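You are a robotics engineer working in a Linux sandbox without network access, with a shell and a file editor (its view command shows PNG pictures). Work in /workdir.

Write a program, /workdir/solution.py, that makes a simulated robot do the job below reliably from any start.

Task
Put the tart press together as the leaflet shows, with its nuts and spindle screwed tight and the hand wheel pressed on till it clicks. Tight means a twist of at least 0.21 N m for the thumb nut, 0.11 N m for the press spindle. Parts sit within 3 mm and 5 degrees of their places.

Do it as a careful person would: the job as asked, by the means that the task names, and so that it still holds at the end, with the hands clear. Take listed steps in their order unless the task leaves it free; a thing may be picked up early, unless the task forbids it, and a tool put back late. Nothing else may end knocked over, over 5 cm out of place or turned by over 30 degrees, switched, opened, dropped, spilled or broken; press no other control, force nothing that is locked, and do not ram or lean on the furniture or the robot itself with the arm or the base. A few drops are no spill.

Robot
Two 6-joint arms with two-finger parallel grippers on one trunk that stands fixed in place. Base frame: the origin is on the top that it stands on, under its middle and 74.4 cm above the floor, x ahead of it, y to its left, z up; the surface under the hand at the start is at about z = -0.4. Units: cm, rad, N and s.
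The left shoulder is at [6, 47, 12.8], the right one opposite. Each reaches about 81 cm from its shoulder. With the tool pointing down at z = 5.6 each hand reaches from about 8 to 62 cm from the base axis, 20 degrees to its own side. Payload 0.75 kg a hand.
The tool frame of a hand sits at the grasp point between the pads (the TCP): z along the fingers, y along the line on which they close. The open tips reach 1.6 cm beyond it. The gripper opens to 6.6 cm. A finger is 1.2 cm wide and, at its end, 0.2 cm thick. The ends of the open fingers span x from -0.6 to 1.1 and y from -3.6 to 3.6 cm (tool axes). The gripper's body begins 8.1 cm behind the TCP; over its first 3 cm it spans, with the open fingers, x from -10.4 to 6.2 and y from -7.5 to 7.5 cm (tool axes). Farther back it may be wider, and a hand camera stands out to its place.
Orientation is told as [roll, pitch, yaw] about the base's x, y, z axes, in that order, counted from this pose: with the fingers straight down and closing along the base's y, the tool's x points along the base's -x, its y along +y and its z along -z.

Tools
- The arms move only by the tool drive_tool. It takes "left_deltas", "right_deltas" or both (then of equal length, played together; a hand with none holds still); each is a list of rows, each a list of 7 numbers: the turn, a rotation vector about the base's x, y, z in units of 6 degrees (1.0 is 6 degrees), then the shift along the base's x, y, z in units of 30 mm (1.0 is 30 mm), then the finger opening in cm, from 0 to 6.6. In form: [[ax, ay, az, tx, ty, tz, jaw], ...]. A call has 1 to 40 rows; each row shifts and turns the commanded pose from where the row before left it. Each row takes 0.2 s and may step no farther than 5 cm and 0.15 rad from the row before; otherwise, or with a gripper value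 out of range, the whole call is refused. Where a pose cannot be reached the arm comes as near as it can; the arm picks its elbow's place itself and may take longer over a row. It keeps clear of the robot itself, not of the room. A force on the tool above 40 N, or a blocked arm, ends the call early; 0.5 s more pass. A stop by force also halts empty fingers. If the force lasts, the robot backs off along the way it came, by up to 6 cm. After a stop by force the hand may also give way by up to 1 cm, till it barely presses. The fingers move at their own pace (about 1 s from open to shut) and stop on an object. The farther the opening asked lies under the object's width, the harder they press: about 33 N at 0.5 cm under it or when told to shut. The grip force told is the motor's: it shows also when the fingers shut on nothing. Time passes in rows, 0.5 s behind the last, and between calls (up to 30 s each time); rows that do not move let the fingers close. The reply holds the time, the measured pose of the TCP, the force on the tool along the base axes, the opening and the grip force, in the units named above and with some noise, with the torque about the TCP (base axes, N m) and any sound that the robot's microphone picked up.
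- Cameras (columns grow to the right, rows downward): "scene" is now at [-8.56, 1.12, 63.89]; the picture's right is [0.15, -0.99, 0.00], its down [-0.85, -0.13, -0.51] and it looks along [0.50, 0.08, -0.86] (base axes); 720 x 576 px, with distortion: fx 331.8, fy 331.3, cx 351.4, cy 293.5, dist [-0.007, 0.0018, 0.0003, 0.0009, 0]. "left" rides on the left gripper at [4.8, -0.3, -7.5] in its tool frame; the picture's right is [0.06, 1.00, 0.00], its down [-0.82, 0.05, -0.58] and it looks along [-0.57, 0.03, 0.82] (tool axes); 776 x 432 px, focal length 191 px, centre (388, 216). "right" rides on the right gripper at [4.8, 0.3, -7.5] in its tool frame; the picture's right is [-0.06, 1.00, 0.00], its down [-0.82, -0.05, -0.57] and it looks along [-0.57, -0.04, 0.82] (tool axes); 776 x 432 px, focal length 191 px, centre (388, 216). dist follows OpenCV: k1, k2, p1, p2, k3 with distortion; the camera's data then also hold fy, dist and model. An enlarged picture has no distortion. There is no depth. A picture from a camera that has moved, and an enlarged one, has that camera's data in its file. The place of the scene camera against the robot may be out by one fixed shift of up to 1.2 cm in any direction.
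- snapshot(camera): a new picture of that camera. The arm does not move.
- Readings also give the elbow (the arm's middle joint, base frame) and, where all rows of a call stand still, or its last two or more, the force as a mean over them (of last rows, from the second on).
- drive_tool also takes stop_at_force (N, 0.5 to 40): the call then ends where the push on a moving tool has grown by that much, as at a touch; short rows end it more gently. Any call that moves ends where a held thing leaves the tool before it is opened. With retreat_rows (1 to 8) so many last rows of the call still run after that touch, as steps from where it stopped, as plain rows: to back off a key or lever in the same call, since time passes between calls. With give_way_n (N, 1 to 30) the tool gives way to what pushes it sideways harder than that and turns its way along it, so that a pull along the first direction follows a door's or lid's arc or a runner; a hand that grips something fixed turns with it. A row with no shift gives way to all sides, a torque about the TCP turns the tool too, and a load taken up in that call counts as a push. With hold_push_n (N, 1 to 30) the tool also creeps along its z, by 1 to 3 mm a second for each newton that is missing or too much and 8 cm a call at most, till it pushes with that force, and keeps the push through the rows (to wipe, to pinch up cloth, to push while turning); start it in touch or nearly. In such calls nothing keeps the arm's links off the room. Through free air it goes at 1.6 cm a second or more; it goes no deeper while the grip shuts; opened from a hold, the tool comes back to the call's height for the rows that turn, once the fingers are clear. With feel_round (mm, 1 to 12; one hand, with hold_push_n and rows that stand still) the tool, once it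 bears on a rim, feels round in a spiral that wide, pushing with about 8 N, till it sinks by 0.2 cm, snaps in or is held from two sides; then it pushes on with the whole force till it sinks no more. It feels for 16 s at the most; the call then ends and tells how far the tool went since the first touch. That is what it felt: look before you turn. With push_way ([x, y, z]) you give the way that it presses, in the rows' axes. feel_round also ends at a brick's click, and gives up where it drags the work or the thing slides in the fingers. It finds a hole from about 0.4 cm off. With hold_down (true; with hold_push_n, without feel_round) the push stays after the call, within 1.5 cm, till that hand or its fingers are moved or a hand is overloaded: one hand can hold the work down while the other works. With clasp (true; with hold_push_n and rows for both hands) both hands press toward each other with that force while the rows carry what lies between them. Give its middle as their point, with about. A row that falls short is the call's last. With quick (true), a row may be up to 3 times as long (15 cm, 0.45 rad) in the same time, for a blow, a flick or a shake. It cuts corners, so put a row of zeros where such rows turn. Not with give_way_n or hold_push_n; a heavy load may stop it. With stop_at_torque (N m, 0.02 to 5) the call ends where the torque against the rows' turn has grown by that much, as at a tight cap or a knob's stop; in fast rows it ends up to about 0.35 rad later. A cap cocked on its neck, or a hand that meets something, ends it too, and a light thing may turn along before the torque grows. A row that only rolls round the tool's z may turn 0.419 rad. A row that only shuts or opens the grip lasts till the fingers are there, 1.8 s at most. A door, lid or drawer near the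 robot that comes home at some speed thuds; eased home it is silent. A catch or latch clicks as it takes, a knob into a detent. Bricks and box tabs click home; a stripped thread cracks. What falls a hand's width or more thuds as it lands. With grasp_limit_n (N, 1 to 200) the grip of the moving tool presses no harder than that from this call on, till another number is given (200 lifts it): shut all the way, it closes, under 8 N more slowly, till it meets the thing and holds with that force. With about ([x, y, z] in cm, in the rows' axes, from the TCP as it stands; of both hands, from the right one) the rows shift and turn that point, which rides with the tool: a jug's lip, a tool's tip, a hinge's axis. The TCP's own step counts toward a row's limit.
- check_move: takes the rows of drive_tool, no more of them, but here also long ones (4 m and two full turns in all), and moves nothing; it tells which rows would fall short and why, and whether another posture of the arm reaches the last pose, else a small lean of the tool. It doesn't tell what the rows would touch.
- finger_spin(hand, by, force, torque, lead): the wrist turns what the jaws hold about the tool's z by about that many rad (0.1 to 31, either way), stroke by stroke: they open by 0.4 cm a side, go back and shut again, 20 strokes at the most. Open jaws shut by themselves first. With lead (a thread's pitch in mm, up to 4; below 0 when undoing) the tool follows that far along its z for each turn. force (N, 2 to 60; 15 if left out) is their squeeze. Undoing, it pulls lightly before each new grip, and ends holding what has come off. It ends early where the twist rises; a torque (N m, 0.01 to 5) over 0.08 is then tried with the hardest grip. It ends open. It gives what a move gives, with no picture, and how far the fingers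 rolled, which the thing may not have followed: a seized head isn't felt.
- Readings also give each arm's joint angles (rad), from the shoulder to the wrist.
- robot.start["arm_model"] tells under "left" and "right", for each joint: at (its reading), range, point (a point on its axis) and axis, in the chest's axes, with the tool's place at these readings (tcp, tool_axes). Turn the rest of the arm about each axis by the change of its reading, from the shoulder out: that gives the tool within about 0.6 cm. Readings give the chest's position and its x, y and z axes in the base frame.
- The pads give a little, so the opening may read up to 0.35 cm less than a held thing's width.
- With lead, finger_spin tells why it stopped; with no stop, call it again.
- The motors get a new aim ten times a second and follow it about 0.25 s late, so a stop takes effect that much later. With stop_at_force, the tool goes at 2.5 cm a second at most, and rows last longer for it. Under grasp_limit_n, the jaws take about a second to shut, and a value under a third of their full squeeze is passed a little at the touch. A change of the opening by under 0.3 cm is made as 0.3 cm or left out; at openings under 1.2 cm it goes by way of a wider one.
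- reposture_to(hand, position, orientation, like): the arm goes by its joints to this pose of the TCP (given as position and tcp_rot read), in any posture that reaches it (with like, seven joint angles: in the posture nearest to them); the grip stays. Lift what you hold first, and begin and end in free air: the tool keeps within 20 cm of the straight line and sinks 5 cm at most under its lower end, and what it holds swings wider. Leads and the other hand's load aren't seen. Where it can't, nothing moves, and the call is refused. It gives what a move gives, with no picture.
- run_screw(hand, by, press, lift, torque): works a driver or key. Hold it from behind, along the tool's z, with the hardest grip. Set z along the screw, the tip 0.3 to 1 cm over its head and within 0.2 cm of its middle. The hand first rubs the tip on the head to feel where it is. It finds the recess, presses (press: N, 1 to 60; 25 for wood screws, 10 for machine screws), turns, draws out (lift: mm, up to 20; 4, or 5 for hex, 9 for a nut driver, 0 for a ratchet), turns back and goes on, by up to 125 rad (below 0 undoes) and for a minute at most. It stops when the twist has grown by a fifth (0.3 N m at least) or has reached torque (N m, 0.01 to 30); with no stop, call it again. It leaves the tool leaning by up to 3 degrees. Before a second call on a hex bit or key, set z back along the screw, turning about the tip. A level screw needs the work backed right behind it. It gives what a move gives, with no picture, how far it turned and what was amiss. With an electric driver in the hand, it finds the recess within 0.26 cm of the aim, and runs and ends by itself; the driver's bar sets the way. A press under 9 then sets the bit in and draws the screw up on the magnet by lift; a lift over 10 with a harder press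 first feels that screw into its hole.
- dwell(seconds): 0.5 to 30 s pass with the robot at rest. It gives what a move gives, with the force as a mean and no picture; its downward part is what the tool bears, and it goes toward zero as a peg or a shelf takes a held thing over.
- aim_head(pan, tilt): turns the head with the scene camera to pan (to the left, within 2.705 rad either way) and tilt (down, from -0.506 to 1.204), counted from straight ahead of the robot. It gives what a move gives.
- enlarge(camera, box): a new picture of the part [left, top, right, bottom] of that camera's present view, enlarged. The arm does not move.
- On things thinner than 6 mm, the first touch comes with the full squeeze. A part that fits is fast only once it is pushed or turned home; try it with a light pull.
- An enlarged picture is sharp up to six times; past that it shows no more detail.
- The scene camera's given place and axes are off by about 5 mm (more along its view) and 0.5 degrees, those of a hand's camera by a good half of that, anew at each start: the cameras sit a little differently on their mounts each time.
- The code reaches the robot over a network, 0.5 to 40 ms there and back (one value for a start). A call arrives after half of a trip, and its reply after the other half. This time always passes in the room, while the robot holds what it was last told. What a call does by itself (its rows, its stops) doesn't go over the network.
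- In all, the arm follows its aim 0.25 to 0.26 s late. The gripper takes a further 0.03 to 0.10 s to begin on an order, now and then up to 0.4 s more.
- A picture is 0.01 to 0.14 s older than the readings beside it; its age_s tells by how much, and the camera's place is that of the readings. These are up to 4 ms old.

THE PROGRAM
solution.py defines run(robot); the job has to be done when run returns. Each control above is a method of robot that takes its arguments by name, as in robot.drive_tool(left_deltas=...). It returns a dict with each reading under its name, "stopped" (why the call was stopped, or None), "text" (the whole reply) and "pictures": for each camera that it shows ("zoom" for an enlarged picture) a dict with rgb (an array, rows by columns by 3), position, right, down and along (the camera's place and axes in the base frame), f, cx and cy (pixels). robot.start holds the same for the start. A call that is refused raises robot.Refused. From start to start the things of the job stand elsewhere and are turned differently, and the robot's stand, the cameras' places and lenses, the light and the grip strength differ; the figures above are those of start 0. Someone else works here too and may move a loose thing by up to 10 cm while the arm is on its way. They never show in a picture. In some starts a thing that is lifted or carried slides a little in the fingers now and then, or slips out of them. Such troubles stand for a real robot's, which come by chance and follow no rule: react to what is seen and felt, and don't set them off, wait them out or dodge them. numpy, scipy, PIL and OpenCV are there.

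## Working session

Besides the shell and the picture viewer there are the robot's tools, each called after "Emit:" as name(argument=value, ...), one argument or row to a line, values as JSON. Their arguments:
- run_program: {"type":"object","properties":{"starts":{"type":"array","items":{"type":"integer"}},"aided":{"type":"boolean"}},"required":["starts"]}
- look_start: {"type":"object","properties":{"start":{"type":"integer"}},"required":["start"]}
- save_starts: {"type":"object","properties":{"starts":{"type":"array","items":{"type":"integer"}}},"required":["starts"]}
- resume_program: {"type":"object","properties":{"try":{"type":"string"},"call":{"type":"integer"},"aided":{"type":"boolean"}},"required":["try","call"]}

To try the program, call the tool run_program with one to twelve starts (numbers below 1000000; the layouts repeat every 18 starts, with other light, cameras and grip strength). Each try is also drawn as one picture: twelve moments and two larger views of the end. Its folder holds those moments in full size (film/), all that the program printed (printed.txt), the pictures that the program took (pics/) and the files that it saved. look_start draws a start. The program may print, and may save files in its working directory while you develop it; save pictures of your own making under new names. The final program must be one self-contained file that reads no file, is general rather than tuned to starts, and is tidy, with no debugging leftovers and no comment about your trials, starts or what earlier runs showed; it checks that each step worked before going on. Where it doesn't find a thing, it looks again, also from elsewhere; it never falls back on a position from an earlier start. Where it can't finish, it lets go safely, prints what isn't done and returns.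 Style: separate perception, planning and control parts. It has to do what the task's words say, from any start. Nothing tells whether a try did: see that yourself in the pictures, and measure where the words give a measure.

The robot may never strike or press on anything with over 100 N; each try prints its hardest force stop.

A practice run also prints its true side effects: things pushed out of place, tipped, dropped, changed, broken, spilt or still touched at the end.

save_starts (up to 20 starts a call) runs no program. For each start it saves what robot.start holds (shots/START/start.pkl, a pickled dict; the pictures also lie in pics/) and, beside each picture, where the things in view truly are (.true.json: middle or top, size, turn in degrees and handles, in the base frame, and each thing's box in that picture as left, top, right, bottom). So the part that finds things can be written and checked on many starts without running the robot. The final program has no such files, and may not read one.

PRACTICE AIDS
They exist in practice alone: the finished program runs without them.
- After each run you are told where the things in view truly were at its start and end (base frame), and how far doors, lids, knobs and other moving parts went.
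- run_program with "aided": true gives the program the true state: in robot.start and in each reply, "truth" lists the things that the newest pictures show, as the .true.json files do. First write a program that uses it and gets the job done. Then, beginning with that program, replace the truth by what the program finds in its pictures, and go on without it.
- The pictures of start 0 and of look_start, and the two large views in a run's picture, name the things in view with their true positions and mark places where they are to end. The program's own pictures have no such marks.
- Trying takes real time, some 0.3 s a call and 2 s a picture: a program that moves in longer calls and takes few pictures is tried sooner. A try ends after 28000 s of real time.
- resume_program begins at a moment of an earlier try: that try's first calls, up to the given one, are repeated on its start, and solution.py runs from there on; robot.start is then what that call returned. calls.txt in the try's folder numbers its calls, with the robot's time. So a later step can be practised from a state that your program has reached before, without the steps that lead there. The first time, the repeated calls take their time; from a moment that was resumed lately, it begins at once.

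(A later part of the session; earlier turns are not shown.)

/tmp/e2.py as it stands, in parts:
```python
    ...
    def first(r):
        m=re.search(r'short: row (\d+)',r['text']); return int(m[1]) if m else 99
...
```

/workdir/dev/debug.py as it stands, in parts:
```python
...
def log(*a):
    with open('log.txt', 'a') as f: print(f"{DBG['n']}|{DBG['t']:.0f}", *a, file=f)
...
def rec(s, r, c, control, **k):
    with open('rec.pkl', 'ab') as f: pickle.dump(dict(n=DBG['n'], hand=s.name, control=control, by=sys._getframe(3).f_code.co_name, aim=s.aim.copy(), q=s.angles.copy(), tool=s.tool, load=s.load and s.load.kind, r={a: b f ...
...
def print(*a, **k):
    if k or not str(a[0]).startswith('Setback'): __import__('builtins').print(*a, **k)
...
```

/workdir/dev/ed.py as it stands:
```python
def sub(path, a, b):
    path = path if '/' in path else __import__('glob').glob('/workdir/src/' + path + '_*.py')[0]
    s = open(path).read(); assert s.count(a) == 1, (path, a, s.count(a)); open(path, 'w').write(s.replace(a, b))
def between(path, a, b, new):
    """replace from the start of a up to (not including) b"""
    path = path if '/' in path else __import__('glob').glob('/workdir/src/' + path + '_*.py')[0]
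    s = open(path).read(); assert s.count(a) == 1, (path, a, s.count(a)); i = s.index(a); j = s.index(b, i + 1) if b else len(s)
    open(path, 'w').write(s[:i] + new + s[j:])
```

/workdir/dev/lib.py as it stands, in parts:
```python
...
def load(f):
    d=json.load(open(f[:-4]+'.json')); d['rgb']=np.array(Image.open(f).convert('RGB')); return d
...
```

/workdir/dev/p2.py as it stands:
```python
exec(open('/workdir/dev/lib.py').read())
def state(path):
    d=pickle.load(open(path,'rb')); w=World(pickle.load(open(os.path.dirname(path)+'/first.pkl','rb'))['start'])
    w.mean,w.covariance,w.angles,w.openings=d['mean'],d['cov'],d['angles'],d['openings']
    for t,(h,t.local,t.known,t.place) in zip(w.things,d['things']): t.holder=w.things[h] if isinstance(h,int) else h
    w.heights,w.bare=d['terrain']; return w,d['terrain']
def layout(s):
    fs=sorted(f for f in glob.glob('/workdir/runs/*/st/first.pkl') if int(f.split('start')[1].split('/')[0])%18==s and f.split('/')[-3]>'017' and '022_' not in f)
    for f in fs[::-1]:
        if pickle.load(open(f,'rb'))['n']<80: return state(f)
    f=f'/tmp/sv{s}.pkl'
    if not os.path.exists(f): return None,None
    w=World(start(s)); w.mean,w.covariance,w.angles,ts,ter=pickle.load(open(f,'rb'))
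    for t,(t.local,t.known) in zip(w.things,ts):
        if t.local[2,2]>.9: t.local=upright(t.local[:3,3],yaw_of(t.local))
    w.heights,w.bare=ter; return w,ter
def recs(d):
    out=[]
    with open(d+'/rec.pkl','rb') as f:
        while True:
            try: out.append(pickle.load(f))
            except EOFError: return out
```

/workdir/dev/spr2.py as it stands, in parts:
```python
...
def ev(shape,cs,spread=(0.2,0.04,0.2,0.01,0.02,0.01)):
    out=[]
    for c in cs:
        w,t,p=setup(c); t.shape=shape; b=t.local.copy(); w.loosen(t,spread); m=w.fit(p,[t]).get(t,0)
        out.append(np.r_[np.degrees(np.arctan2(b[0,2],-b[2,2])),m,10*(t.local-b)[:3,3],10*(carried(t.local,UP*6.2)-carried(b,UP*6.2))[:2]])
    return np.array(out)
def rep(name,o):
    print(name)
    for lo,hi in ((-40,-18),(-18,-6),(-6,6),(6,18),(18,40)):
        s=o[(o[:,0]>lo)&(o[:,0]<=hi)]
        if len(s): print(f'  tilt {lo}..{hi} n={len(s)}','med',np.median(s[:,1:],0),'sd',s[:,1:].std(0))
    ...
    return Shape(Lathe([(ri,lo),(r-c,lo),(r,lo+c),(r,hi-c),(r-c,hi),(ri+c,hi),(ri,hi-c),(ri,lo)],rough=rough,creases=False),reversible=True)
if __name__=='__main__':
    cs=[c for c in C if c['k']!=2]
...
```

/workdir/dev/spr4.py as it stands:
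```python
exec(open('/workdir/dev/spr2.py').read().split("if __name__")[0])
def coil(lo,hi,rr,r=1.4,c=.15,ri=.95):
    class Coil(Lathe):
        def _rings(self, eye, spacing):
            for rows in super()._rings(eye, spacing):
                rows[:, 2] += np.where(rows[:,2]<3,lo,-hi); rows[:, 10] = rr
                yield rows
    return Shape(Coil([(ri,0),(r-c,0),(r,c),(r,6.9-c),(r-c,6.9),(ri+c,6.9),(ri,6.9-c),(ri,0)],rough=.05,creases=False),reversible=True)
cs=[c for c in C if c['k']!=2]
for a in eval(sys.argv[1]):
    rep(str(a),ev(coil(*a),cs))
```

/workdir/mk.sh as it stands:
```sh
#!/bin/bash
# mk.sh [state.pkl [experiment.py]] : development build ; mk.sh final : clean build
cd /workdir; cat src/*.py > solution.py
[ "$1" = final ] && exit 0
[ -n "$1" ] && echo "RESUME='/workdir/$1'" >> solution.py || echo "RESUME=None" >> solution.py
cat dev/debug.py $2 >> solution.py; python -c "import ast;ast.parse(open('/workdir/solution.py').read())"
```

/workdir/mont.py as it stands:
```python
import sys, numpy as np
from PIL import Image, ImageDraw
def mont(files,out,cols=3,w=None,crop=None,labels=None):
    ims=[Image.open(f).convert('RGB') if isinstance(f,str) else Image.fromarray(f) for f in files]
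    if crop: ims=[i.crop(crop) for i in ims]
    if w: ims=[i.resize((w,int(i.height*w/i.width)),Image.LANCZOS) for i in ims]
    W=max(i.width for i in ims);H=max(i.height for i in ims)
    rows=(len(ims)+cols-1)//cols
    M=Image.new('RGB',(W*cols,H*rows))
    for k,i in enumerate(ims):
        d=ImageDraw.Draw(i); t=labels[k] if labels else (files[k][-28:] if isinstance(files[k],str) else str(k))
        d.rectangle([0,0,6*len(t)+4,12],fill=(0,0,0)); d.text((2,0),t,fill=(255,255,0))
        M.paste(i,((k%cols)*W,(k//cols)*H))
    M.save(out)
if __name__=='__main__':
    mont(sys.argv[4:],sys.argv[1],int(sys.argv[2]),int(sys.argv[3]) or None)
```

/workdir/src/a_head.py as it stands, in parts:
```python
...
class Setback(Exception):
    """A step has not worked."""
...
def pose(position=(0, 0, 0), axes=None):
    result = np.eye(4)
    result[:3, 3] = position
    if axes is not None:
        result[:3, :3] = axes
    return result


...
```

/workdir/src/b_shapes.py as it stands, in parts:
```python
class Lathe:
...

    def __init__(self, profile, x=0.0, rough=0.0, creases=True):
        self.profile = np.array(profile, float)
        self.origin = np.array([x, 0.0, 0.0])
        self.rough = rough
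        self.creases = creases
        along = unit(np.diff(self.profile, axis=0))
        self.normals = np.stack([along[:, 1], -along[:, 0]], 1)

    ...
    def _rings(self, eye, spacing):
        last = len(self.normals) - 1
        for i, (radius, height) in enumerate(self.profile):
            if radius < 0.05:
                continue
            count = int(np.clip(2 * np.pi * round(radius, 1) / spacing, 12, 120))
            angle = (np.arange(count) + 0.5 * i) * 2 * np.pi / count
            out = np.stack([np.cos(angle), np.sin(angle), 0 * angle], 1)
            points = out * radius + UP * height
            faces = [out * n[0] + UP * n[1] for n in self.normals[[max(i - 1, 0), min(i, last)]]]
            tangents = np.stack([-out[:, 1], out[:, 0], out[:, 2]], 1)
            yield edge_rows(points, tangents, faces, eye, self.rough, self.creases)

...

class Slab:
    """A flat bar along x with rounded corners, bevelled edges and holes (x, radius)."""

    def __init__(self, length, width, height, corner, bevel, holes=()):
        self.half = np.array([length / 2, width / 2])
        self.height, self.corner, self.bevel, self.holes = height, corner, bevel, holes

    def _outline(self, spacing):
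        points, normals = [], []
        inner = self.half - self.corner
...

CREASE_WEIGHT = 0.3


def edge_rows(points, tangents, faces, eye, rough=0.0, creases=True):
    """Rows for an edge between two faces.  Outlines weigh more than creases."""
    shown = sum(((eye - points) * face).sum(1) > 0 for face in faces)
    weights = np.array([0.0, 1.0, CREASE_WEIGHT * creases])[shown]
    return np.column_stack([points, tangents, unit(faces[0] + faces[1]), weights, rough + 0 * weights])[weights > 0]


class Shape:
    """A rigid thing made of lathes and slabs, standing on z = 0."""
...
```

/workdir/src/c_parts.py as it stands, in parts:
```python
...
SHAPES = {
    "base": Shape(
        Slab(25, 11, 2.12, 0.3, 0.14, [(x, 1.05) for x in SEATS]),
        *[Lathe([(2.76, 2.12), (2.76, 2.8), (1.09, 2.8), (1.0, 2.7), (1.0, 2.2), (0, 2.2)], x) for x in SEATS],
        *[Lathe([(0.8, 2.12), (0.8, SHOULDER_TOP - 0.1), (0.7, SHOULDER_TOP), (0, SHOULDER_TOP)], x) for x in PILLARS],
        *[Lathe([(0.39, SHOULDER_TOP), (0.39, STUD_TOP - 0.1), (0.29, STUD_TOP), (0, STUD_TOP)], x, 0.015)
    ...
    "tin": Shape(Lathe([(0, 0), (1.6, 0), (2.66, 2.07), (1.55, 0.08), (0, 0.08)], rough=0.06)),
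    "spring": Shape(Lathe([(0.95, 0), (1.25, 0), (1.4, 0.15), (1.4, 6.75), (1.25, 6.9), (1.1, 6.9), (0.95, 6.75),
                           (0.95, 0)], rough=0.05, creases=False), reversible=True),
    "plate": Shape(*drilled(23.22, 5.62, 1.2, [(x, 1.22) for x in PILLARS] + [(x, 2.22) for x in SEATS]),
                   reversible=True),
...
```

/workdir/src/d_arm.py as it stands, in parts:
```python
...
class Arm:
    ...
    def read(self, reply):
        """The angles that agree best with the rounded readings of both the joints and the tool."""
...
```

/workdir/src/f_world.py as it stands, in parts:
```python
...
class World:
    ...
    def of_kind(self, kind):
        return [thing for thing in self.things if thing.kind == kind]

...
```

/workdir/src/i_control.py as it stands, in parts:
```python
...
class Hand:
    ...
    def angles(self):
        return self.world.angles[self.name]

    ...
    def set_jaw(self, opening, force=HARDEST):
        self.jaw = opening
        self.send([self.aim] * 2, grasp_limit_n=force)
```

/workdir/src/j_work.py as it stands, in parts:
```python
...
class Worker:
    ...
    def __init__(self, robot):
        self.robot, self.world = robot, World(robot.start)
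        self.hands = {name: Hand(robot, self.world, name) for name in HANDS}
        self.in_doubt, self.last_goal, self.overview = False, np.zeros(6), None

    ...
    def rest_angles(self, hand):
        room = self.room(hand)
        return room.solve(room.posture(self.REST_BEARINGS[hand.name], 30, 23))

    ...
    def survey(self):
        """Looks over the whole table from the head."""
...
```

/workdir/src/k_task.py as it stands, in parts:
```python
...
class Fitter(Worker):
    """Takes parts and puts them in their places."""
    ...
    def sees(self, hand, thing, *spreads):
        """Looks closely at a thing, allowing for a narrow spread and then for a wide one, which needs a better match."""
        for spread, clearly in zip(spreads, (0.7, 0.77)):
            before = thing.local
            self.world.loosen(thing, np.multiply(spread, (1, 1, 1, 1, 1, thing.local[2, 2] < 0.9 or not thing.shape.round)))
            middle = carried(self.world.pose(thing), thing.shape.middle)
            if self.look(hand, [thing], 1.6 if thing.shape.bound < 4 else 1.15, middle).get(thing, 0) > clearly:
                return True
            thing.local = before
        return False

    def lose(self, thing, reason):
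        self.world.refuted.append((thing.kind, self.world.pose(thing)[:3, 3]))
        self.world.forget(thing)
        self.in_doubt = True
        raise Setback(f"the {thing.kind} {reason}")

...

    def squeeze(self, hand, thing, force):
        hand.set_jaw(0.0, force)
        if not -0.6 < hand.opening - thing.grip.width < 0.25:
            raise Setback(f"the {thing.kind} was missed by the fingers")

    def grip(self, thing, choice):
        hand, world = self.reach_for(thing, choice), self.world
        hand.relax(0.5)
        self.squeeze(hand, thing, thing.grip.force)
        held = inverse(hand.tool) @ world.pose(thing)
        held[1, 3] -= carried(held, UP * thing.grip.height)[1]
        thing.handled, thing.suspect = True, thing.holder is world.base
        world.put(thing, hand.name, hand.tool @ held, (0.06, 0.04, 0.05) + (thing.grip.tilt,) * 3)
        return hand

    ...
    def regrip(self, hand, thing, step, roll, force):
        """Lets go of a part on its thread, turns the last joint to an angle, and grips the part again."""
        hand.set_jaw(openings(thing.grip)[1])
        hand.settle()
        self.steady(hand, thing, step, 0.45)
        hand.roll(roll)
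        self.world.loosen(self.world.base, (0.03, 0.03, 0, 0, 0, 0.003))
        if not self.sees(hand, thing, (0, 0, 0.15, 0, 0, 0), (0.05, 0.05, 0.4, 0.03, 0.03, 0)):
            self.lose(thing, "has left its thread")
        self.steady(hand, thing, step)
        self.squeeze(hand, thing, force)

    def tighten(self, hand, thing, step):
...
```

```bash
cd /workdir && python - <<'E'
exec(open('/workdir/dev/ed.py').read())
sub('b', '''class Slab:
''', '''class Coil(Lathe):
    """A tube that is wound from wire.  Its first and last turns slope, so they look as if they ended short."""

    def _rings(self, eye, spacing):
        for rows in super()._rings(eye, spacing):
            rows[:, 2] += np.where(rows[:, 2] < 1, 0.5, -0.1)
            yield rows[rows[:, 9] == 1]


class Slab:
''')
sub('b', "def __init__(self, profile, x=0.0, rough=0.0, creases=True):", "def __init__(self, profile, x=0.0, rough=0.0):")
sub('b', "        self.creases = creases\n", "")
sub('b', "eye, self.rough, self.creases)", "eye, self.rough)")
sub('b', "eye, rough=0.0, creases=True):\n    \"\"\"Rows", "eye, rough=0.0):\n    \"\"\"Rows")
sub('b', "CREASE_WEIGHT * creases", "CREASE_WEIGHT")
between('c', '    "spring": Shape(Lathe', '    "plate": Shape', '''    "spring": Shape(Coil([(0.92, 0), (1.21, 0), (1.36, 0.15), (1.36, 6.75), (1.21, 6.9), (1.07, 6.9), (0.92, 6.75),
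                          (0.92, 0)], rough=0.05), reversible=True),
''')
E
grep -n "creases" src/*.py; python dev/spr.py 050 051 052; python - <<'E'
exec(open('/workdir/dev/spr2.py').read().split("if __name__")[0])
cs=[c for c in C if c['k']!=2]
o=ev(SHAPES['spring'],cs); rep('wide',o); print(np.abs(o[:,2:5]).max(0), o[:,1].min())
o=ev(SHAPES['spring'],cs,np.sqrt(3)*np.array((0.06,0.02,0.08,.0025,.0075,.0025))); rep('firm x3',o); print(np.abs(o[:,2:5]).max(0), o[:,1].min())
E
head -30 dev/sc.py; head -20 dev/sa7.py
```

```text
src/b_shapes.py:176:    """Rows for an edge between two faces.  Outlines weigh more than creases."""
153
wide
  tilt -40..-18 n=24 med [ 0.94 -0.39 -0.05 -0.17 -0.26 -0.07] sd [0.01 0.59 0.23 0.3  0.49 0.1 ]
  tilt -18..-6 n=28 med [ 0.94 -0.72  0.11  0.03 -0.1   0.06] sd [0.01 0.85 0.26 0.4  0.4  0.14]
  tilt -6..6 n=43 med [ 0.95 -0.58 -0.    0.44 -0.3   0.01] sd [0.   0.75 0.33 0.54 0.46 0.09]
[2.77 0.73 1.19] 0.9274046697424241
firm x3
  tilt -40..-18 n=24 med [ 0.94 -0.34 -0.06 -0.08 -0.18 -0.07] sd [0.01 0.57 0.18 0.19 0.39 0.1 ]
  tilt -18..-6 n=28 med [ 0.94 -0.5   0.09 -0.01 -0.17  0.06] sd [0.   0.65 0.21 0.25 0.35 0.14]
  tilt -6..6 n=43 med [ 0.95 -0.42  0.01  0.18 -0.27  0.01] sd [0.   0.59 0.22 0.32 0.35 0.11]
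[2.18 0.51 0.74] 0.9273350432802446
# screwing statistics: python dev/sc.py RUNGLOB
exec(open('/workdir/dev/p2.py').read())
import re
for d in sorted(sum([glob.glob('/workdir/runs/'+a+'*') for a in sys.argv[1:]],[])):
    if not os.path.exists(d+'/rec.pkl'): continue
    L=open(d+'/log.txt').read().split('\n'); R={r['n']:r for r in recs(d)}; a=None; o=[]
    for l in L:
        m=re.match(r'(\d+)\|\d+ put (nut|spindle) on base',l)
        if m: a=int(m[1]); k=m[2]; st=0; looks=0; fl=0
        if a and 'steady' in l: st+=int(l.split()[-1])
        if a and 'look' in l: looks+=1
        if a and 'tighten False' in l: fl+=1
        if a and ('tighten True' in l or 'SETBACK' in l):
            b=int(l.split('|')[0]); rs=[R[n] for n in range(a+7,b+1) if n in R]; a=None
            if not rs: continue
            le=[np.degrees(angle_between(-r['tool'][:3,2],UP)) for r in rs]; q3=[r['q'][2] for r in rs]
            sh=np.array([6,47 if rs[0]['hand']=='left' else -47])
            o.append(f"{k[:3]}{rs[0]['hand'][0]} r{np.linalg.norm(rs[0]['tool'][:2,3]-sh):.0f} le{le[0]:.0f}/{le[-1]:.0f} q{q3[0]:.2f}/{min(q3):.2f} n{looks-1} st{st}"+' F'*fl+(' BAD' if 'SETB' in l else ''))
    if o: print(d.split('/')[-1][4:],' | '.join(o))
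exec(open('/workdir/dev/sa2.py').read().split('def gaps')[0].replace('print(','(lambda *a:0)('))
from scipy.optimize import least_squares
B=[(o,T) for o,T in B if o[1]<13 and o[0]>-2.1]
def parts(p):
    C=np.r_[p[:6].reshape(2,3),[(p[6],0,p[5])]]; C=np.r_[C,C*(1,-1,1)]+sh
    return np.array([(body_gap(c)-p[7],finger_gap(c,0,6.6+p[9])-p[8]) for o,T in B for c in [carried(inverse(T),C)]])
def res(p): e=parts(p).min(1); return np.where(e>0,e,e*.4)
p0=np.array([-2,4.6,5.8,4.3,3,5.5,4,5.7,6.4,.5])
r=least_squares(lambda p:np.r_[res(p),(p-p0)*.1],p0,diff_step=1e-2,max_nfev=25); e=parts(r.x).min(1); print(r.x,np.percentile(e,[0,1,5,25,50,75,95,99,100]))
a=layout(0)[0].arms['left']
for i in np.argsort(-e)[:6]: print(parts(r.x)[i].round(1),np.round(B[i][0][:5],2),round(flat_distance(B[i][1][:3,3],sh),1),a.solve(B[i][1]))
print(np.percentile([float(re.search(r'short by ([\d.]+)',o[6])[1]) for o,T in B],[1,10,50,90]))
```

```bash
cd /workdir && python - <<'E'
exec(open('/workdir/dev/ed.py').read())
sub('k', '''        """Looks closely at a thing, allowing for a narrow spread and then for a wide one, which needs a better match."""
        for spread, clearly in zip(spreads, (0.7, 0.77)):
''', '''        """Looks closely at a thing, allowing for a narrow spread and then for a wide one, which needs a better match.
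        So does a spring, whose coils offer edges to any outline."""
        for spread, clearly in zip(spreads, (0.85, 0.85) if thing.kind == "spring" else (0.7, 0.77)):
''')
sub('k', '''    def squeeze(self, hand, thing, force):
        hand.set_jaw(0.0, force)
        if not -0.6 < hand.opening - thing.grip.width < 0.25:
            raise Setback(f"the {thing.kind} was missed by the fingers")
''', '''    def squeezes(self, hand, thing, force):
        """Shuts the fingers.  Tells whether they have met a thing's width."""
        hand.set_jaw(0.0, force)
        return -0.6 < hand.opening - thing.grip.width < 0.25
''')
sub('k', '''        self.squeeze(hand, thing, thing.grip.force)
''', '''        if not self.squeezes(hand, thing, thing.grip.force):
            self.lose(thing, "was missed by the fingers")
''')
sub('k', '''        self.squeeze(hand, thing, force)
''', '''        if not self.squeezes(hand, thing, force):
            raise Setback(f"the {thing.kind} was missed by the fingers")
''')
E
grep -n "squeeze" src/*.py; cat dev/stock.py | head -40; grep -h -o "spring 0\.[0-9]*" runs/05[012]*/log.txt | sort | uniq -c
```

```text
src/c_parts.py:55:# Where a part is gripped: its width there, the height of that place, how far the fingertips go past it, the squeeze,
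src/k_task.py:86:    def squeezes(self, hand, thing, force):
src/k_task.py:94:        if not self.squeezes(hand, thing, thing.grip.force):
src/k_task.py:252:        if not self.squeezes(hand, thing, force):
# offline take_stock: python dev/stock.py RUN state k(th set of scene tiles) stepindex x
exec(open('/workdir/dev/p2.py').read())
import resource
d='/workdir/runs/'+sys.argv[1]; w,_=state(f'{d}/st/{sys.argv[2]}.pkl'); k=int(sys.argv[3]); w.chart(w.heights,w.bare)
fs=[f for f in sorted(glob.glob(d+'/pics/*zoom.json'),key=lambda f:int(f.split('/')[-1].split('_')[0])) if json.load(open(f))['position'][2]>50][6*k:6*k+6]
class R:
    start=pickle.load(open(d+'/st/first.pkl','rb'))['start']
    def enlarge(**a): return {'pictures':{'zoom':load(fs.pop(0)[:-5]+'.png')}}
f=Fitter(R); f.world=w; f.park=lambda h:w.angles.update({h.name:f.rest_angles(h)}); f.search=lambda **k:None
for h in f.hands.values(): h.world=w
miss=[t for t in w.things if not t.known]; t0=time.time()
f.take_stock(STEPS[int(sys.argv[4])],float(sys.argv[5]))
for t in miss: print(t.kind,t.known,t.holder and t.holder.kind,t.local[:3,3],t.local[:3,2],t.score)
print(time.time()-t0,resource.getrusage(0).ru_maxrss//1000)
      2 spring 0.65
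      1 spring 0.74
      2 spring 0.77
      1 spring 0.78
      1 spring 0.81
      1 spring 0.83
      1 spring 0.85
      2 spring 0.86
      1 spring 0.89
      3 spring 0.90
      7 spring 0.91
     15 spring 0.92
     55 spring 0.93
    217 spring 0.94
    101 spring 0.95
      1 spring 0.96
```

```bash
cd /workdir && cat > dev/spr5.py <<'E'
exec(open('/workdir/dev/lib.py').read())
import re
def recs(d):
    f=open(d+'/rec.pkl','rb')
    while 1:
        try: yield pickle.load(f)
        except EOFError: return
for d in sorted(sum([glob.glob('/workdir/runs/'+a+'*') for a in sys.argv[1:]],[])):
    fs=sorted(glob.glob(d+'/pics/*zoom.png'),key=lambda f:int(f.split('/')[-1].split('_')[0]))[:6]
    class R:
        start=pickle.load(open(d+'/st/first.pkl','rb'))['start']
        def enlarge(**a): return {'pictures':{'zoom':load(fs.pop(0))}}
    f=Fitter(R); w=f.world; f.park=lambda h:w.angles.update({h.name:f.rest_angles(h)}); f.survey()
    old=[np.array(m,float) for m in re.findall(r'spring\[(\S+) (\S+)\]([\d.]+)',open(d+'/log.txt').readline())]
    print(d[-7:],[t.kind for t in w.things if not t.known],[min((np.r_[w.pose(t)[:2,3],t.score]-o for o in old),key=np.linalg.norm) for t in w.of_kind('spring') if t.known],[o[2] for o in old])
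E
(python dev/spr5.py 051 > /tmp/a.txt &  python dev/spr5.py 052 > /tmp/b.txt; wait); cat /tmp/a.txt /tmp/b.txt | sed 's/np.float64//g; s/array//g'
```

```text
tart126 [] [([ 0.09, -0.01, -0.  ]), ([-0.04,  0.02, -0.02])] [(0.86), (0.85)]
tart127 ['spindle'] [([0.07, 0.01, 0.02]), ([-0.07,  0.13,  0.05])] [(0.81), (0.76)]
tart128 ['peg'] [([ 0.08, -0.08,  0.09]), ([-0.04, -0.  , -0.01])] [(0.86), (0.8)]
tart129 [] [([0.07, 0.04, 0.05]), ([-0.09,  0.08,  0.02])] [(0.91), (0.89)]
tart130 [] [([-0.17, -0.1 ,  0.04]), ([-0.04,  0.01,  0.04])] [(0.87), (0.85)]
tart131 [] [([-0.08,  0.05,  0.01]), ([ 0.01, -0.06,  0.05])] [(0.91), (0.85)]
tart132 [] [([-0.  , -0.03, -0.  ]), ([-0.22,  0.02,  0.04])] [(0.92), (0.87)]
tart140 [] [([-0.11, -0.  , -0.02]), ([-0.05,  0.05,  0.01])] [(0.92), (0.89)]
tart141 [] [([0.04, 0.02, 0.02]), ([-0.12,  0.14, -0.02])] [(0.89), (0.89)]
tart143 [] [([0.  , 0.03, 0.08]), ([-0.04,  0.1 ,  0.06])] [(0.87), (0.87)]
tart133 [] [([0.01, 0.03, 0.07]), ([-0.2 ,  0.1 ,  0.05])] [(0.82), (0.82)]
tart134 [] [([ 0.01, -0.02,  0.01]), ([ 0.06,  0.02, -0.  ])] [(0.9), (0.89)]
tart135 [] [([0.05, 0.02, 0.05]), ([0.08, 0.01, 0.08])] [(0.8), (0.76)]
tart136 ['bush'] [([ 0.15, -0.01,  0.06]), ([0.05, 0.04, 0.01])] [(0.78), (0.74)]
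tart137 [] [([-0.06,  0.07,  0.01]), ([ 0.03, -0.02,  0.06])] [(0.92), (0.83)]
tart138 [] [([-0.25,  0.04,  0.04]), ([-0.05, -0.07, -0.02])] [(0.91), (0.87)]
tart139 [] [([-0.13,  0.09,  0.02]), ([ 0.02, -0.04,  0.02])] [(0.87), (0.86)]
tart142 [] [([-0.01,  0.03, -0.01]), ([ 0.01,  0.01, -0.04])] [(0.91), (0.89)]
tart150 [] [([-0.31,  0.1 ,  0.08]), ([ 0.01, -0.  , -0.  ])] [(0.91), (0.86)]
tart158 [] [([-0.01,  0.04, -0.01]), ([0.04, 0.04, 0.  ])] [(0.95), (0.92)]
```

```bash
cd /workdir && cp -r src bak/src053 && ./mk.sh
```

```text
(no output)
```

Emit:
run_program(
  starts=[134,162,163,164,165,166,167,168,169,170],
)

```text
start 134: the program ran to its end; ended at 1617 s after 1297 calls; force stops 0; side effects: none; picture: runs/053_start134/film.png
truly, at the start (base frame, cm): tart press base middle [39.3, 8.0, 8.1], turned -172.0 degrees; centring peg middle [38.9, 19.6, 0.6], turned 41.0 degrees; cup die middle [30.9, -23.2, 1.0], turned -34.0 degrees; fluted tart tin middle [34.4, -7.2, 0.8], turned -103.0 degrees; pillar spring middle [18.8, -13.9, 3.2], turned 120.0 degrees; guide bush middle [45.7, 23.2, 0.8], turned 152.0 degrees; shell punch middle [40.8, -21.9, 2.5], turned -177.0 degrees; centring peg middle [23.4, -12.4, 0.6], turned -75.0 degrees; cup die middle [44.3, -6.3, 1.0], turned -96.0 degrees; fluted tart tin middle [28.8, -37.6, 0.8], turned -57.0 degrees; pillar spring middle [10.0, -16.2, 3.2], turned -114.0 degrees; guide bush middle [18.7, -1.7, 0.8], turned 11.0 degrees; shell punch middle [19.1, -34.4, 2.5], turned -111.0 degrees; punch plate middle [24.6, 34.1, 0.3], turned -86.0 degrees; pressure bar middle [10.7, 15.6, 0.3], turned -52.0 degrees; press bridge middle [34.4, 39.7, 0.9], turned -96.0 degrees
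truly, at the end (base frame, cm): tart press base middle [39.3, 8.0, 8.1], turned -172.0 degrees; cup die middle [43.1, 8.4, 3.8], turned -49.0 degrees; pillar spring middle [29.8, 6.5, 5.4], turned 143.0 degrees; guide bush middle [49.0, 9.3, 10.0], turned 99.0 degrees; shell punch middle [35.6, 7.5, 9.3], turned -105.0 degrees; cup die middle [35.7, 7.3, 3.8], turned -151.0 degrees; fluted tart tin middle [43.2, 8.4, 4.8], turned -52.0 degrees; guide bush middle [29.8, 6.5, 10.0], turned 14.0 degrees; shell punch middle [43.0, 8.5, 9.3], turned -46.0 degrees; punch plate middle [39.3, 8.0, 9.5], turned 8.0 degrees; pressure bar middle [39.2, 8.0, 11.7], turned 7.0 degrees; press bridge middle [39.3, 8.0, 14.9], turned -172.0 degrees; thumb nut middle [29.7, 6.6, 16.1], turned 177.0 degrees; thumb nut middle [48.9, 9.3, 16.1], turned 26.0 degrees; press spindle middle [39.3, 8.0, 16.0], turned -130.0 degrees; hand wheel middle [39.3, 8.0, 19.7], turned 174.0 degrees
The press is put together.

start 162: the program ran to its end; ended at 1747 s after 1412 calls; force stops 0; side effects: none; picture: runs/053_start162/film.png
truly, at the start (base frame, cm): tart press base middle [39.3, 13.4, 7.8], turned -93.0 degrees; centring peg middle [48.9, 22.4, 0.3], turned 146.0 degrees; cup die middle [25.4, -15.6, 0.7], turned 173.0 degrees; fluted tart tin middle [47.6, -21.2, 0.5], turned -179.0 degrees; pillar spring middle [50.8, -14.0, 2.9], turned 16.0 degrees; guide bush middle [20.6, 16.3, 0.5], turned 64.0 degrees; shell punch middle [34.9, -15.5, 2.2], turned -53.0 degrees; centring peg middle [41.4, -6.4, 0.3], turned -138.0 degrees; cup die middle [25.7, 6.0, 0.7], turned 112.0 degrees; fluted tart tin middle [49.2, -1.5, 0.5], turned 118.0 degrees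; pillar spring middle [27.5, -22.5, 2.9], turned 85.0 degrees; guide bush middle [17.6, 7.3, 0.5], turned 20.0 degrees; shell punch middle [9.9, -28.0, 2.2], turned 97.0 degrees; punch plate middle [16.9, 26.2, 0.0], turned 160.0 degrees; pressure bar middle [47.8, 37.3, 0.0], turned 132.0 degrees; press bridge middle [38.1, 40.4, 0.6], turned -89.0 degrees
truly, at the end (base frame, cm): tart press base middle [39.3, 13.4, 7.8], turned -93.0 degrees; cup die middle [39.5, 17.0, 3.5], turned -154.0 degrees; fluted tart tin middle [39.5, 16.9, 4.5], turned -110.0 degrees; pillar spring middle [38.8, 3.7, 5.1], turned 89.0 degrees; guide bush middle [39.9, 23.0, 9.8], turned 94.0 degrees; shell punch middle [39.1, 9.6, 9.1], turned 5.0 degrees; cup die middle [39.2, 9.6, 3.5], turned -132.0 degrees; fluted tart tin middle [39.3, 9.6, 4.5], turned 6.0 degrees; pillar spring middle [39.9, 23.1, 5.1], turned 157.0 degrees; guide bush middle [38.8, 3.6, 9.8], turned 48.0 degrees; shell punch middle [39.5, 16.9, 9.1], turned 135.0 degrees; punch plate middle [39.3, 13.3, 9.2], turned 87.0 degrees; pressure bar middle [39.3, 13.2, 11.4], turned 87.0 degrees; press bridge middle [39.3, 13.4, 14.6], turned -93.0 degrees; thumb nut middle [39.8, 23.0, 15.8], turned 40.0 degrees; thumb nut middle [38.8, 3.7, 15.8], turned -69.0 degrees
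The press is put together.

start 163: the program ran to its end; ended at 1613 s after 1265 calls; force stops 0; side effects: none; picture: runs/053_start163/film.png
truly, at the start (base frame, cm): tart press base middle [36.1, 3.9, 7.6], turned -90.0 degrees; centring peg middle [12.5, 20.2, 0.1], turned 163.0 degrees; cup die middle [24.3, 2.7, 0.5], turned 35.0 degrees; fluted tart tin middle [43.1, -24.2, 0.3], turned -92.0 degrees; pillar spring middle [35.4, -40.9, 2.7], turned 13.0 degrees; guide bush middle [25.8, -5.5, 0.3], turned -164.0 degrees; shell punch middle [40.6, -16.3, 2.0], turned 92.0 degrees; centring peg middle [34.1, -11.9, 0.1], turned -98.0 degrees; cup die middle [8.5, -14.7, 0.5], turned -36.0 degrees; fluted tart tin middle [22.5, -30.0, 0.3], turned -3.0 degrees; pillar spring middle [15.7, -34.6, 2.7], turned -153.0 degrees; guide bush middle [10.9, -2.8, 0.3], turned -75.0 degrees; shell punch middle [55.0, -29.4, 2.0], turned -62.0 degrees; punch plate middle [21.8, 38.2, -0.2], turned -87.0 degrees; pressure bar middle [41.2, 23.6, -0.2], turned 165.0 degrees; press bridge middle [30.3, 37.4, 0.4], turned -82.0 degrees
truly, at the end (base frame, cm): tart press base middle [36.1, 3.9, 7.6], turned -90.0 degrees; cup die middle [36.1, 0.1, 3.3], turned 154.0 degrees; fluted tart tin middle [36.0, 0.1, 4.3], turned -100.0 degrees; pillar spring middle [36.1, -5.7, 4.9], turned 55.0 degrees; guide bush middle [36.1, -5.7, 9.6], turned 116.0 degrees; shell punch middle [36.1, 0.2, 8.9], turned 99.0 degrees; cup die middle [36.1, 7.7, 3.3], turned -159.0 degrees; fluted tart tin middle [36.1, 7.6, 4.3], turned -89.0 degrees; pillar spring middle [36.0, 13.7, 4.9], turned -102.0 degrees; guide bush middle [36.1, 13.6, 9.6], turned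 -76.0 degrees; shell punch middle [36.1, 7.6, 8.9], turned 27.0 degrees; punch plate middle [36.1, 3.9, 9.0], turned 90.0 degrees; pressure bar middle [36.1, 3.9, 11.2], turned 90.0 degrees; press bridge middle [36.1, 4.0, 14.4], turned -90.0 degrees; thumb nut middle [36.1, -5.8, 15.6], turned -47.0 degrees; thumb nut middle [36.0, 13.6, 15.6], turned 123.0 degrees
The press is put together.

start 164: the program ran to its end; ended at 1499 s after 1238 calls; force stops 0; side effects: none; picture: runs/053_start164/film.png
truly, at the start (base frame, cm): tart press base middle [25.7, 9.3, 7.5], turned 176.0 degrees; centring peg middle [43.2, 9.6, 0.0], turned -23.0 degrees; cup die middle [25.3, -27.9, 0.4], turned 114.0 degrees; fluted tart tin middle [30.8, -17.8, 0.2], turned -71.0 degrees; pillar spring middle [41.8, -16.7, 2.6], turned 124.0 degrees; guide bush middle [11.4, -8.7, 0.2], turned -77.0 degrees; shell punch middle [37.7, -40.3, 1.9], turned -10.0 degrees; centring peg middle [48.6, 23.9, 0.0], turned 63.0 degrees; cup die middle [19.3, -11.3, 0.4], turned 92.0 degrees; fluted tart tin middle [18.8, -41.1, 0.2], turned 35.0 degrees; pillar spring middle [49.4, -35.9, 2.6], turned -100.0 degrees; guide bush middle [22.8, -0.9, 0.2], turned -32.0 degrees; shell punch middle [38.2, -2.9, 1.9], turned 86.0 degrees; punch plate middle [23.3, 31.6, -0.3], turned -91.0 degrees; pressure bar middle [42.0, 22.6, -0.3], turned -71.0 degrees; press bridge middle [30.6, 35.4, 0.3], turned -88.0 degrees
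truly, at the end (base frame, cm): tart press base middle [25.7, 9.3, 7.5], turned 176.0 degrees; cup die middle [22.0, 9.7, 3.2], turned 2.0 degrees; fluted tart tin middle [29.4, 8.9, 4.2], turned -158.0 degrees; pillar spring middle [35.5, 8.5, 4.8], turned 164.0 degrees; guide bush middle [16.1, 10.0, 9.5], turned -71.0 degrees; shell punch middle [22.1, 9.7, 8.8], turned -88.0 degrees; cup die middle [29.4, 8.9, 3.2], turned 117.0 degrees; fluted tart tin middle [22.1, 9.7, 4.2], turned -46.0 degrees; pillar spring middle [16.0, 10.1, 4.8], turned -67.0 degrees; guide bush middle [35.4, 8.5, 9.5], turned -7.0 degrees; shell punch middle [29.4, 9.0, 8.8], turned 82.0 degrees; punch plate middle [25.7, 9.3, 8.9], turned -5.0 degrees; pressure bar middle [25.8, 9.3, 11.1], turned -5.0 degrees; press bridge middle [25.7, 9.3, 14.3], turned -4.0 degrees; thumb nut middle [16.1, 10.0, 15.5], turned -123.0 degrees; thumb nut middle [35.4, 8.6, 15.5], turned 170.0 degrees
The press is put together.

start 165: the program ran to its end; ended at 1490 s after 1212 calls; force stops 0; side effects: none; picture: runs/053_start165/film.png
truly, at the start (base frame, cm): tart press base middle [31.3, 6.0, 8.2], turned 77.0 degrees; centring peg middle [49.0, 14.1, 0.7], turned -60.0 degrees; cup die middle [35.9, -22.2, 1.1], turned -64.0 degrees; fluted tart tin middle [9.8, -5.0, 0.9], turned -82.0 degrees; pillar spring middle [42.7, -12.6, 3.3], turned -103.0 degrees; guide bush middle [49.0, -2.0, 0.9], turned 138.0 degrees; shell punch middle [26.6, -19.4, 2.6], turned 26.0 degrees; centring peg middle [17.8, 12.3, 0.7], turned -4.0 degrees; cup die middle [48.1, -32.4, 1.1], turned 86.0 degrees; fluted tart tin middle [12.4, -24.0, 0.9], turned -125.0 degrees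; pillar spring middle [24.0, -11.1, 3.3], turned 6.0 degrees; guide bush middle [13.8, 12.6, 0.9], turned 89.0 degrees; shell punch middle [55.8, -20.8, 2.6], turned 144.0 degrees; punch plate middle [24.8, 37.2, 0.4], turned 73.0 degrees; pressure bar middle [56.7, 40.8, 0.4], turned -13.0 degrees; press bridge middle [5.7, 19.4, 1.0], turned -93.0 degrees
truly, at the end (base frame, cm): tart press base middle [31.3, 6.0, 8.2], turned 77.0 degrees; cup die middle [30.6, 2.4, 3.9], turned -64.0 degrees; fluted tart tin middle [30.5, 2.3, 4.9], turned -97.0 degrees; pillar spring middle [33.4, 15.4, 5.5], turned -27.0 degrees; guide bush middle [29.2, -3.5, 10.2], turned 158.0 degrees; shell punch middle [30.6, 2.4, 9.5], turned 34.0 degrees; cup die middle [32.2, 9.7, 3.9], turned -154.0 degrees; fluted tart tin middle [32.1, 9.7, 4.9], turned -47.0 degrees; pillar spring middle [29.2, -3.6, 5.5], turned 1.0 degrees; guide bush middle [33.5, 15.4, 10.2], turned 112.0 degrees; shell punch middle [32.2, 9.5, 9.5], turned -129.0 degrees; punch plate middle [31.3, 6.0, 9.6], turned 77.0 degrees; pressure bar middle [31.4, 5.9, 11.8], turned -102.0 degrees; press bridge middle [31.4, 6.0, 15.0], turned -103.0 degrees; thumb nut middle [29.2, -3.5, 16.2], turned -151.0 degrees; thumb nut middle [33.5, 15.4, 16.2], turned 0.0 degrees
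The press is put together.

start 166: the program ran to its end; ended at 1453 s after 1211 calls; force stops 0; side effects: none; picture: runs/053_start166/film.png
truly, at the start (base frame, cm): tart press base middle [38.3, 36.7, 8.3], turned -88.0 degrees; centring peg middle [19.9, 37.3, 0.8], turned 23.0 degrees; cup die middle [49.0, 13.7, 1.2], turned -90.0 degrees; fluted tart tin middle [21.1, 10.7, 1.0], turned -9.0 degrees; pillar spring middle [34.4, 19.8, 3.4], turned 44.0 degrees; guide bush middle [34.9, 6.9, 1.0], turned -171.0 degrees; shell punch middle [61.2, 1.4, 2.7], turned -24.0 degrees; centring peg middle [48.4, 30.7, 0.8], turned -4.0 degrees; cup die middle [36.3, -7.3, 1.2], turned 159.0 degrees; fluted tart tin middle [47.8, -7.2, 1.0], turned -168.0 degrees; pillar spring middle [10.8, 19.0, 3.4], turned -27.0 degrees; guide bush middle [19.9, 29.7, 1.0], turned -7.0 degrees; shell punch middle [49.7, 4.5, 2.7], turned 147.0 degrees; punch plate middle [20.9, 73.9, 0.5], turned 54.0 degrees; pressure bar middle [44.5, 57.8, 0.5], turned -69.0 degrees; press bridge middle [35.5, 65.2, 1.1], turned -90.0 degrees
truly, at the end (base frame, cm): tart press base middle [38.3, 36.7, 8.3], turned -88.0 degrees; cup die middle [38.5, 33.0, 4.0], turned -3.0 degrees; fluted tart tin middle [38.4, 33.1, 5.0], turned 0.0 degrees; pillar spring middle [38.6, 26.9, 5.6], turned 69.0 degrees; guide bush middle [37.9, 46.4, 10.3], turned -128.0 degrees; shell punch middle [38.1, 40.4, 9.6], turned -108.0 degrees; cup die middle [38.2, 40.4, 4.0], turned -65.0 degrees; fluted tart tin middle [38.1, 40.4, 5.0], turned -113.0 degrees; pillar spring middle [37.8, 46.5, 5.6], turned 49.0 degrees; guide bush middle [38.7, 27.0, 10.3], turned 3.0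 degrees; shell punch middle [38.5, 33.1, 9.6], turned 171.0 degrees; punch plate middle [38.3, 36.8, 9.7], turned -88.0 degrees; pressure bar middle [38.3, 36.7, 11.9], turned -88.0 degrees; press bridge middle [38.3, 36.8, 15.1], turned 92.0 degrees; thumb nut middle [38.7, 27.0, 16.3], turned -67.0 degrees; thumb nut middle [37.9, 46.4, 16.3], turned 69.0 degrees
The press is put together.

start 167: the program ran to its end; ended at 1590 s after 1230 calls; force stops 0; side effects: none; picture: runs/053_start167/film.png
truly, at the start (base frame, cm): tart press base middle [35.2, 4.9, 7.7], turned -84.0 degrees; centring peg middle [22.9, 10.5, 0.2], turned -125.0 degrees; cup die middle [16.1, 4.2, 0.7], turned 98.0 degrees; fluted tart tin middle [21.4, -22.3, 0.4], turned 76.0 degrees; pillar spring middle [14.3, -23.2, 2.9], turned -143.0 degrees; guide bush middle [48.7, 8.1, 0.5], turned 39.0 degrees; shell punch middle [16.2, -10.1, 2.1], turned 145.0 degrees; centring peg middle [8.5, 8.9, 0.2], turned 71.0 degrees; cup die middle [30.4, -29.7, 0.7], turned 119.0 degrees; fluted tart tin middle [55.1, -25.6, 0.4], turned 4.0 degrees; pillar spring middle [31.9, -17.3, 2.9], turned 72.0 degrees; guide bush middle [41.2, -17.1, 0.5], turned -179.0 degrees; shell punch middle [47.0, -1.4, 2.1], turned -3.0 degrees; punch plate middle [21.3, 32.1, 0.0], turned -119.0 degrees; pressure bar middle [52.1, 39.1, 0.0], turned -134.0 degrees; press bridge middle [33.3, 42.6, 0.6], turned -91.0 degrees
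truly, at the end (base frame, cm): tart press base middle [35.2, 4.9, 7.7], turned -84.0 degrees; cup die middle [35.7, 1.1, 3.5], turned -127.0 degrees; fluted tart tin middle [35.6, 1.1, 4.4], turned -38.0 degrees; pillar spring middle [34.2, 14.4, 5.1], turned -111.0 degrees; guide bush middle [34.2, 14.5, 9.7], turned 27.0 degrees; shell punch middle [34.9, 8.5, 9.0], turned 159.0 degrees; cup die middle [34.9, 8.6, 3.5], turned 49.0 degrees; fluted tart tin middle [34.9, 8.5, 4.4], turned 48.0 degrees; pillar spring middle [36.2, -4.7, 5.1], turned 77.0 degrees; guide bush middle [36.2, -4.7, 9.7], turned -169.0 degrees; shell punch middle [35.7, 1.2, 9.0], turned 5.0 degrees; punch plate middle [35.3, 4.9, 9.2], turned 96.0 degrees; pressure bar middle [35.4, 4.9, 11.4], turned 96.0 degrees; press bridge middle [35.2, 4.8, 14.6], turned -84.0 degrees; thumb nut middle [34.2, 14.5, 15.8], turned -73.0 degrees; thumb nut middle [36.2, -4.8, 15.8], turned -167.0 degrees
The press is put together.

start 168: the program ran to its end; ended at 1692 s after 1312 calls; force stops 0; side effects: none; picture: runs/053_start168/film.png
truly, at the start (base frame, cm): tart press base middle [39.7, 8.2, 7.7], turned -85.0 degrees; centring peg middle [12.7, 37.1, 0.2], turned -79.0 degrees; cup die middle [26.9, 10.7, 0.6], turned 93.0 degrees; fluted tart tin middle [12.1, -14.2, 0.4], turned 25.0 degrees; pillar spring middle [27.9, -2.3, 2.8], turned 173.0 degrees; guide bush middle [7.5, 4.4, 0.4], turned -98.0 degrees; shell punch middle [33.1, -15.4, 2.1], turned -84.0 degrees; centring peg middle [32.8, 26.1, 0.2], turned 6.0 degrees; cup die middle [40.5, -24.7, 0.6], turned 64.0 degrees; fluted tart tin middle [56.5, -26.3, 0.4], turned 172.0 degrees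; pillar spring middle [40.7, -12.1, 2.8], turned 16.0 degrees; guide bush middle [17.1, 1.2, 0.4], turned 132.0 degrees; shell punch middle [15.7, -31.6, 2.1], turned -108.0 degrees; punch plate middle [26.2, 36.6, -0.1], turned -92.0 degrees; pressure bar middle [51.9, 31.8, -0.1], turned 164.0 degrees; press bridge middle [48.0, 52.6, 0.5], turned -7.0 degrees
truly, at the end (base frame, cm): tart press base middle [39.7, 8.2, 7.7], turned -85.0 degrees; cup die middle [40.1, 4.4, 3.4], turned -152.0 degrees; fluted tart tin middle [40.0, 4.4, 4.4], turned 55.0 degrees; pillar spring middle [38.9, 17.9, 5.0], turned -169.0 degrees; guide bush middle [38.8, 17.8, 9.7], turned 101.0 degrees; shell punch middle [40.1, 4.4, 9.0], turned -22.0 degrees; cup die middle [39.3, 11.8, 3.4], turned 135.0 degrees; fluted tart tin middle [39.3, 11.9, 4.4], turned -95.0 degrees; pillar spring middle [40.7, -1.4, 5.0], turned 19.0 degrees; guide bush middle [40.6, -1.4, 9.7], turned 104.0 degrees; shell punch middle [39.3, 11.8, 9.0], turned -45.0 degrees; punch plate middle [39.7, 8.2, 9.1], turned -85.0 degrees; pressure bar middle [39.8, 8.2, 11.3], turned 96.0 degrees; press bridge middle [39.7, 8.3, 14.5], turned 95.0 degrees; thumb nut middle [40.6, -1.5, 15.7], turned -168.0 degrees; thumb nut middle [38.8, 17.9, 15.7], turned 20.0 degrees
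The press is put together.

start 169: the program ran to its end; ended at 1892 s after 1447 calls; force stops 0; side effects: none; picture: runs/053_start169/film.png
truly, at the start (base frame, cm): tart press base middle [39.8, 10.7, 8.1], turned 62.0 degrees; centring peg middle [0.5, 17.1, 0.6], turned -41.0 degrees; cup die middle [36.1, -24.0, 1.1], turned -165.0 degrees; fluted tart tin middle [36.7, -13.8, 0.8], turned -38.0 degrees; pillar spring middle [48.8, -15.3, 3.2], turned 4.0 degrees; guide bush middle [24.7, -21.2, 0.9], turned -136.0 degrees; shell punch middle [60.3, -17.5, 2.5], turned -118.0 degrees; centring peg middle [44.5, -10.8, 0.6], turned -119.0 degrees; cup die middle [16.7, -30.7, 1.1], turned -116.0 degrees; fluted tart tin middle [18.9, -7.6, 0.8], turned 131.0 degrees; pillar spring middle [36.2, -33.8, 3.2], turned -57.0 degrees; guide bush middle [46.0, -23.2, 0.9], turned 13.0 degrees; shell punch middle [28.0, -29.8, 2.5], turned 105.0 degrees; punch plate middle [22.1, 36.5, 0.4], turned -83.0 degrees; pressure bar middle [18.6, 13.9, 0.4], turned 129.0 degrees; press bridge middle [30.0, 42.3, 1.0], turned -75.0 degrees
truly, at the end (base frame, cm): tart press base middle [39.8, 10.7, 8.1], turned 62.0 degrees; cup die middle [38.1, 7.4, 3.9], turned -26.0 degrees; fluted tart tin middle [38.1, 7.4, 4.8], turned -8.0 degrees; pillar spring middle [35.2, 2.1, 5.4], turned 27.0 degrees; guide bush middle [35.2, 2.2, 10.1], turned 139.0 degrees; shell punch middle [38.0, 7.4, 9.4], turned 61.0 degrees; cup die middle [41.6, 13.9, 3.9], turned -96.0 degrees; fluted tart tin middle [41.5, 14.0, 4.8], turned 24.0 degrees; pillar spring middle [44.5, 19.3, 5.4], turned 163.0 degrees; guide bush middle [44.4, 19.3, 10.1],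 turned 103.0 degrees; shell punch middle [41.5, 14.0, 9.4], turned 156.0 degrees; punch plate middle [39.8, 10.8, 9.5], turned 62.0 degrees; pressure bar middle [39.8, 10.6, 11.7], turned 62.0 degrees; press bridge middle [39.8, 10.7, 15.0], turned 62.0 degrees; thumb nut middle [44.4, 19.3, 16.2], turned -134.0 degrees; thumb nut middle [35.2, 2.2, 16.2], turned 161.0 degrees
The press is put together.

start 170: the program ran to its end; ended at 1808 s after 1402 calls; force stops 0; side effects: none; picture: runs/053_start170/film.png
truly, at the start (base frame, cm): tart press base middle [39.3, 8.0, 7.4], turned -172.0 degrees; centring peg middle [38.9, 19.6, -0.1], turned 41.0 degrees; cup die middle [30.9, -23.2, 0.3], turned -34.0 degrees; fluted tart tin middle [34.4, -7.2, 0.1], turned -103.0 degrees; pillar spring middle [18.8, -13.9, 2.5], turned 120.0 degrees; guide bush middle [45.7, 23.2, 0.1], turned 152.0 degrees; shell punch middle [40.8, -21.9, 1.8], turned -177.0 degrees; centring peg middle [23.4, -12.4, -0.1], turned -75.0 degrees; cup die middle [44.3, -6.3, 0.3], turned -96.0 degrees; fluted tart tin middle [28.8, -37.6, 0.1], turned -57.0 degrees; pillar spring middle [10.0, -16.2, 2.5], turned -114.0 degrees; guide bush middle [18.7, -1.7, 0.1], turned 11.0 degrees; shell punch middle [19.1, -34.4, 1.8], turned -111.0 degrees; punch plate middle [24.6, 34.1, -0.4], turned -86.0 degrees; pressure bar middle [10.7, 15.6, -0.4], turned -52.0 degrees; press bridge middle [34.4, 39.7, 0.2], turned -96.0 degrees
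truly, at the end (base frame, cm): tart press base middle [39.3, 8.0, 7.4], turned -172.0 degrees; cup die middle [43.1, 8.4, 3.1], turned -50.0 degrees; fluted tart tin middle [35.7, 7.4, 4.1], turned -173.0 degrees; pillar spring middle [29.8, 6.6, 4.7], turned 137.0 degrees; guide bush middle [48.9, 9.3, 9.4], turned 80.0 degrees; shell punch middle [35.6, 7.5, 8.7], turned -23.0 degrees; cup die middle [35.7, 7.3, 3.1], turned -150.0 degrees; fluted tart tin middle [43.0, 8.4, 4.1], turned 68.0 degrees; guide bush middle [29.7, 6.6, 9.4], turned 29.0 degrees; shell punch middle [42.9, 8.6, 8.7], turned -153.0 degrees; punch plate middle [39.3, 8.0, 8.8], turned 8.0 degrees; pressure bar middle [39.2, 8.0, 11.0], turned 8.0 degrees; press bridge middle [39.3, 7.9, 14.2], turned -172.0 degrees; thumb nut middle [29.7, 6.6, 15.4], turned -173.0 degrees; thumb nut middle [48.9, 9.4, 15.4], turned 29.0 degrees; press spindle middle [39.3, 7.9, 15.3], turned -142.0 degrees
The press is put together.
```

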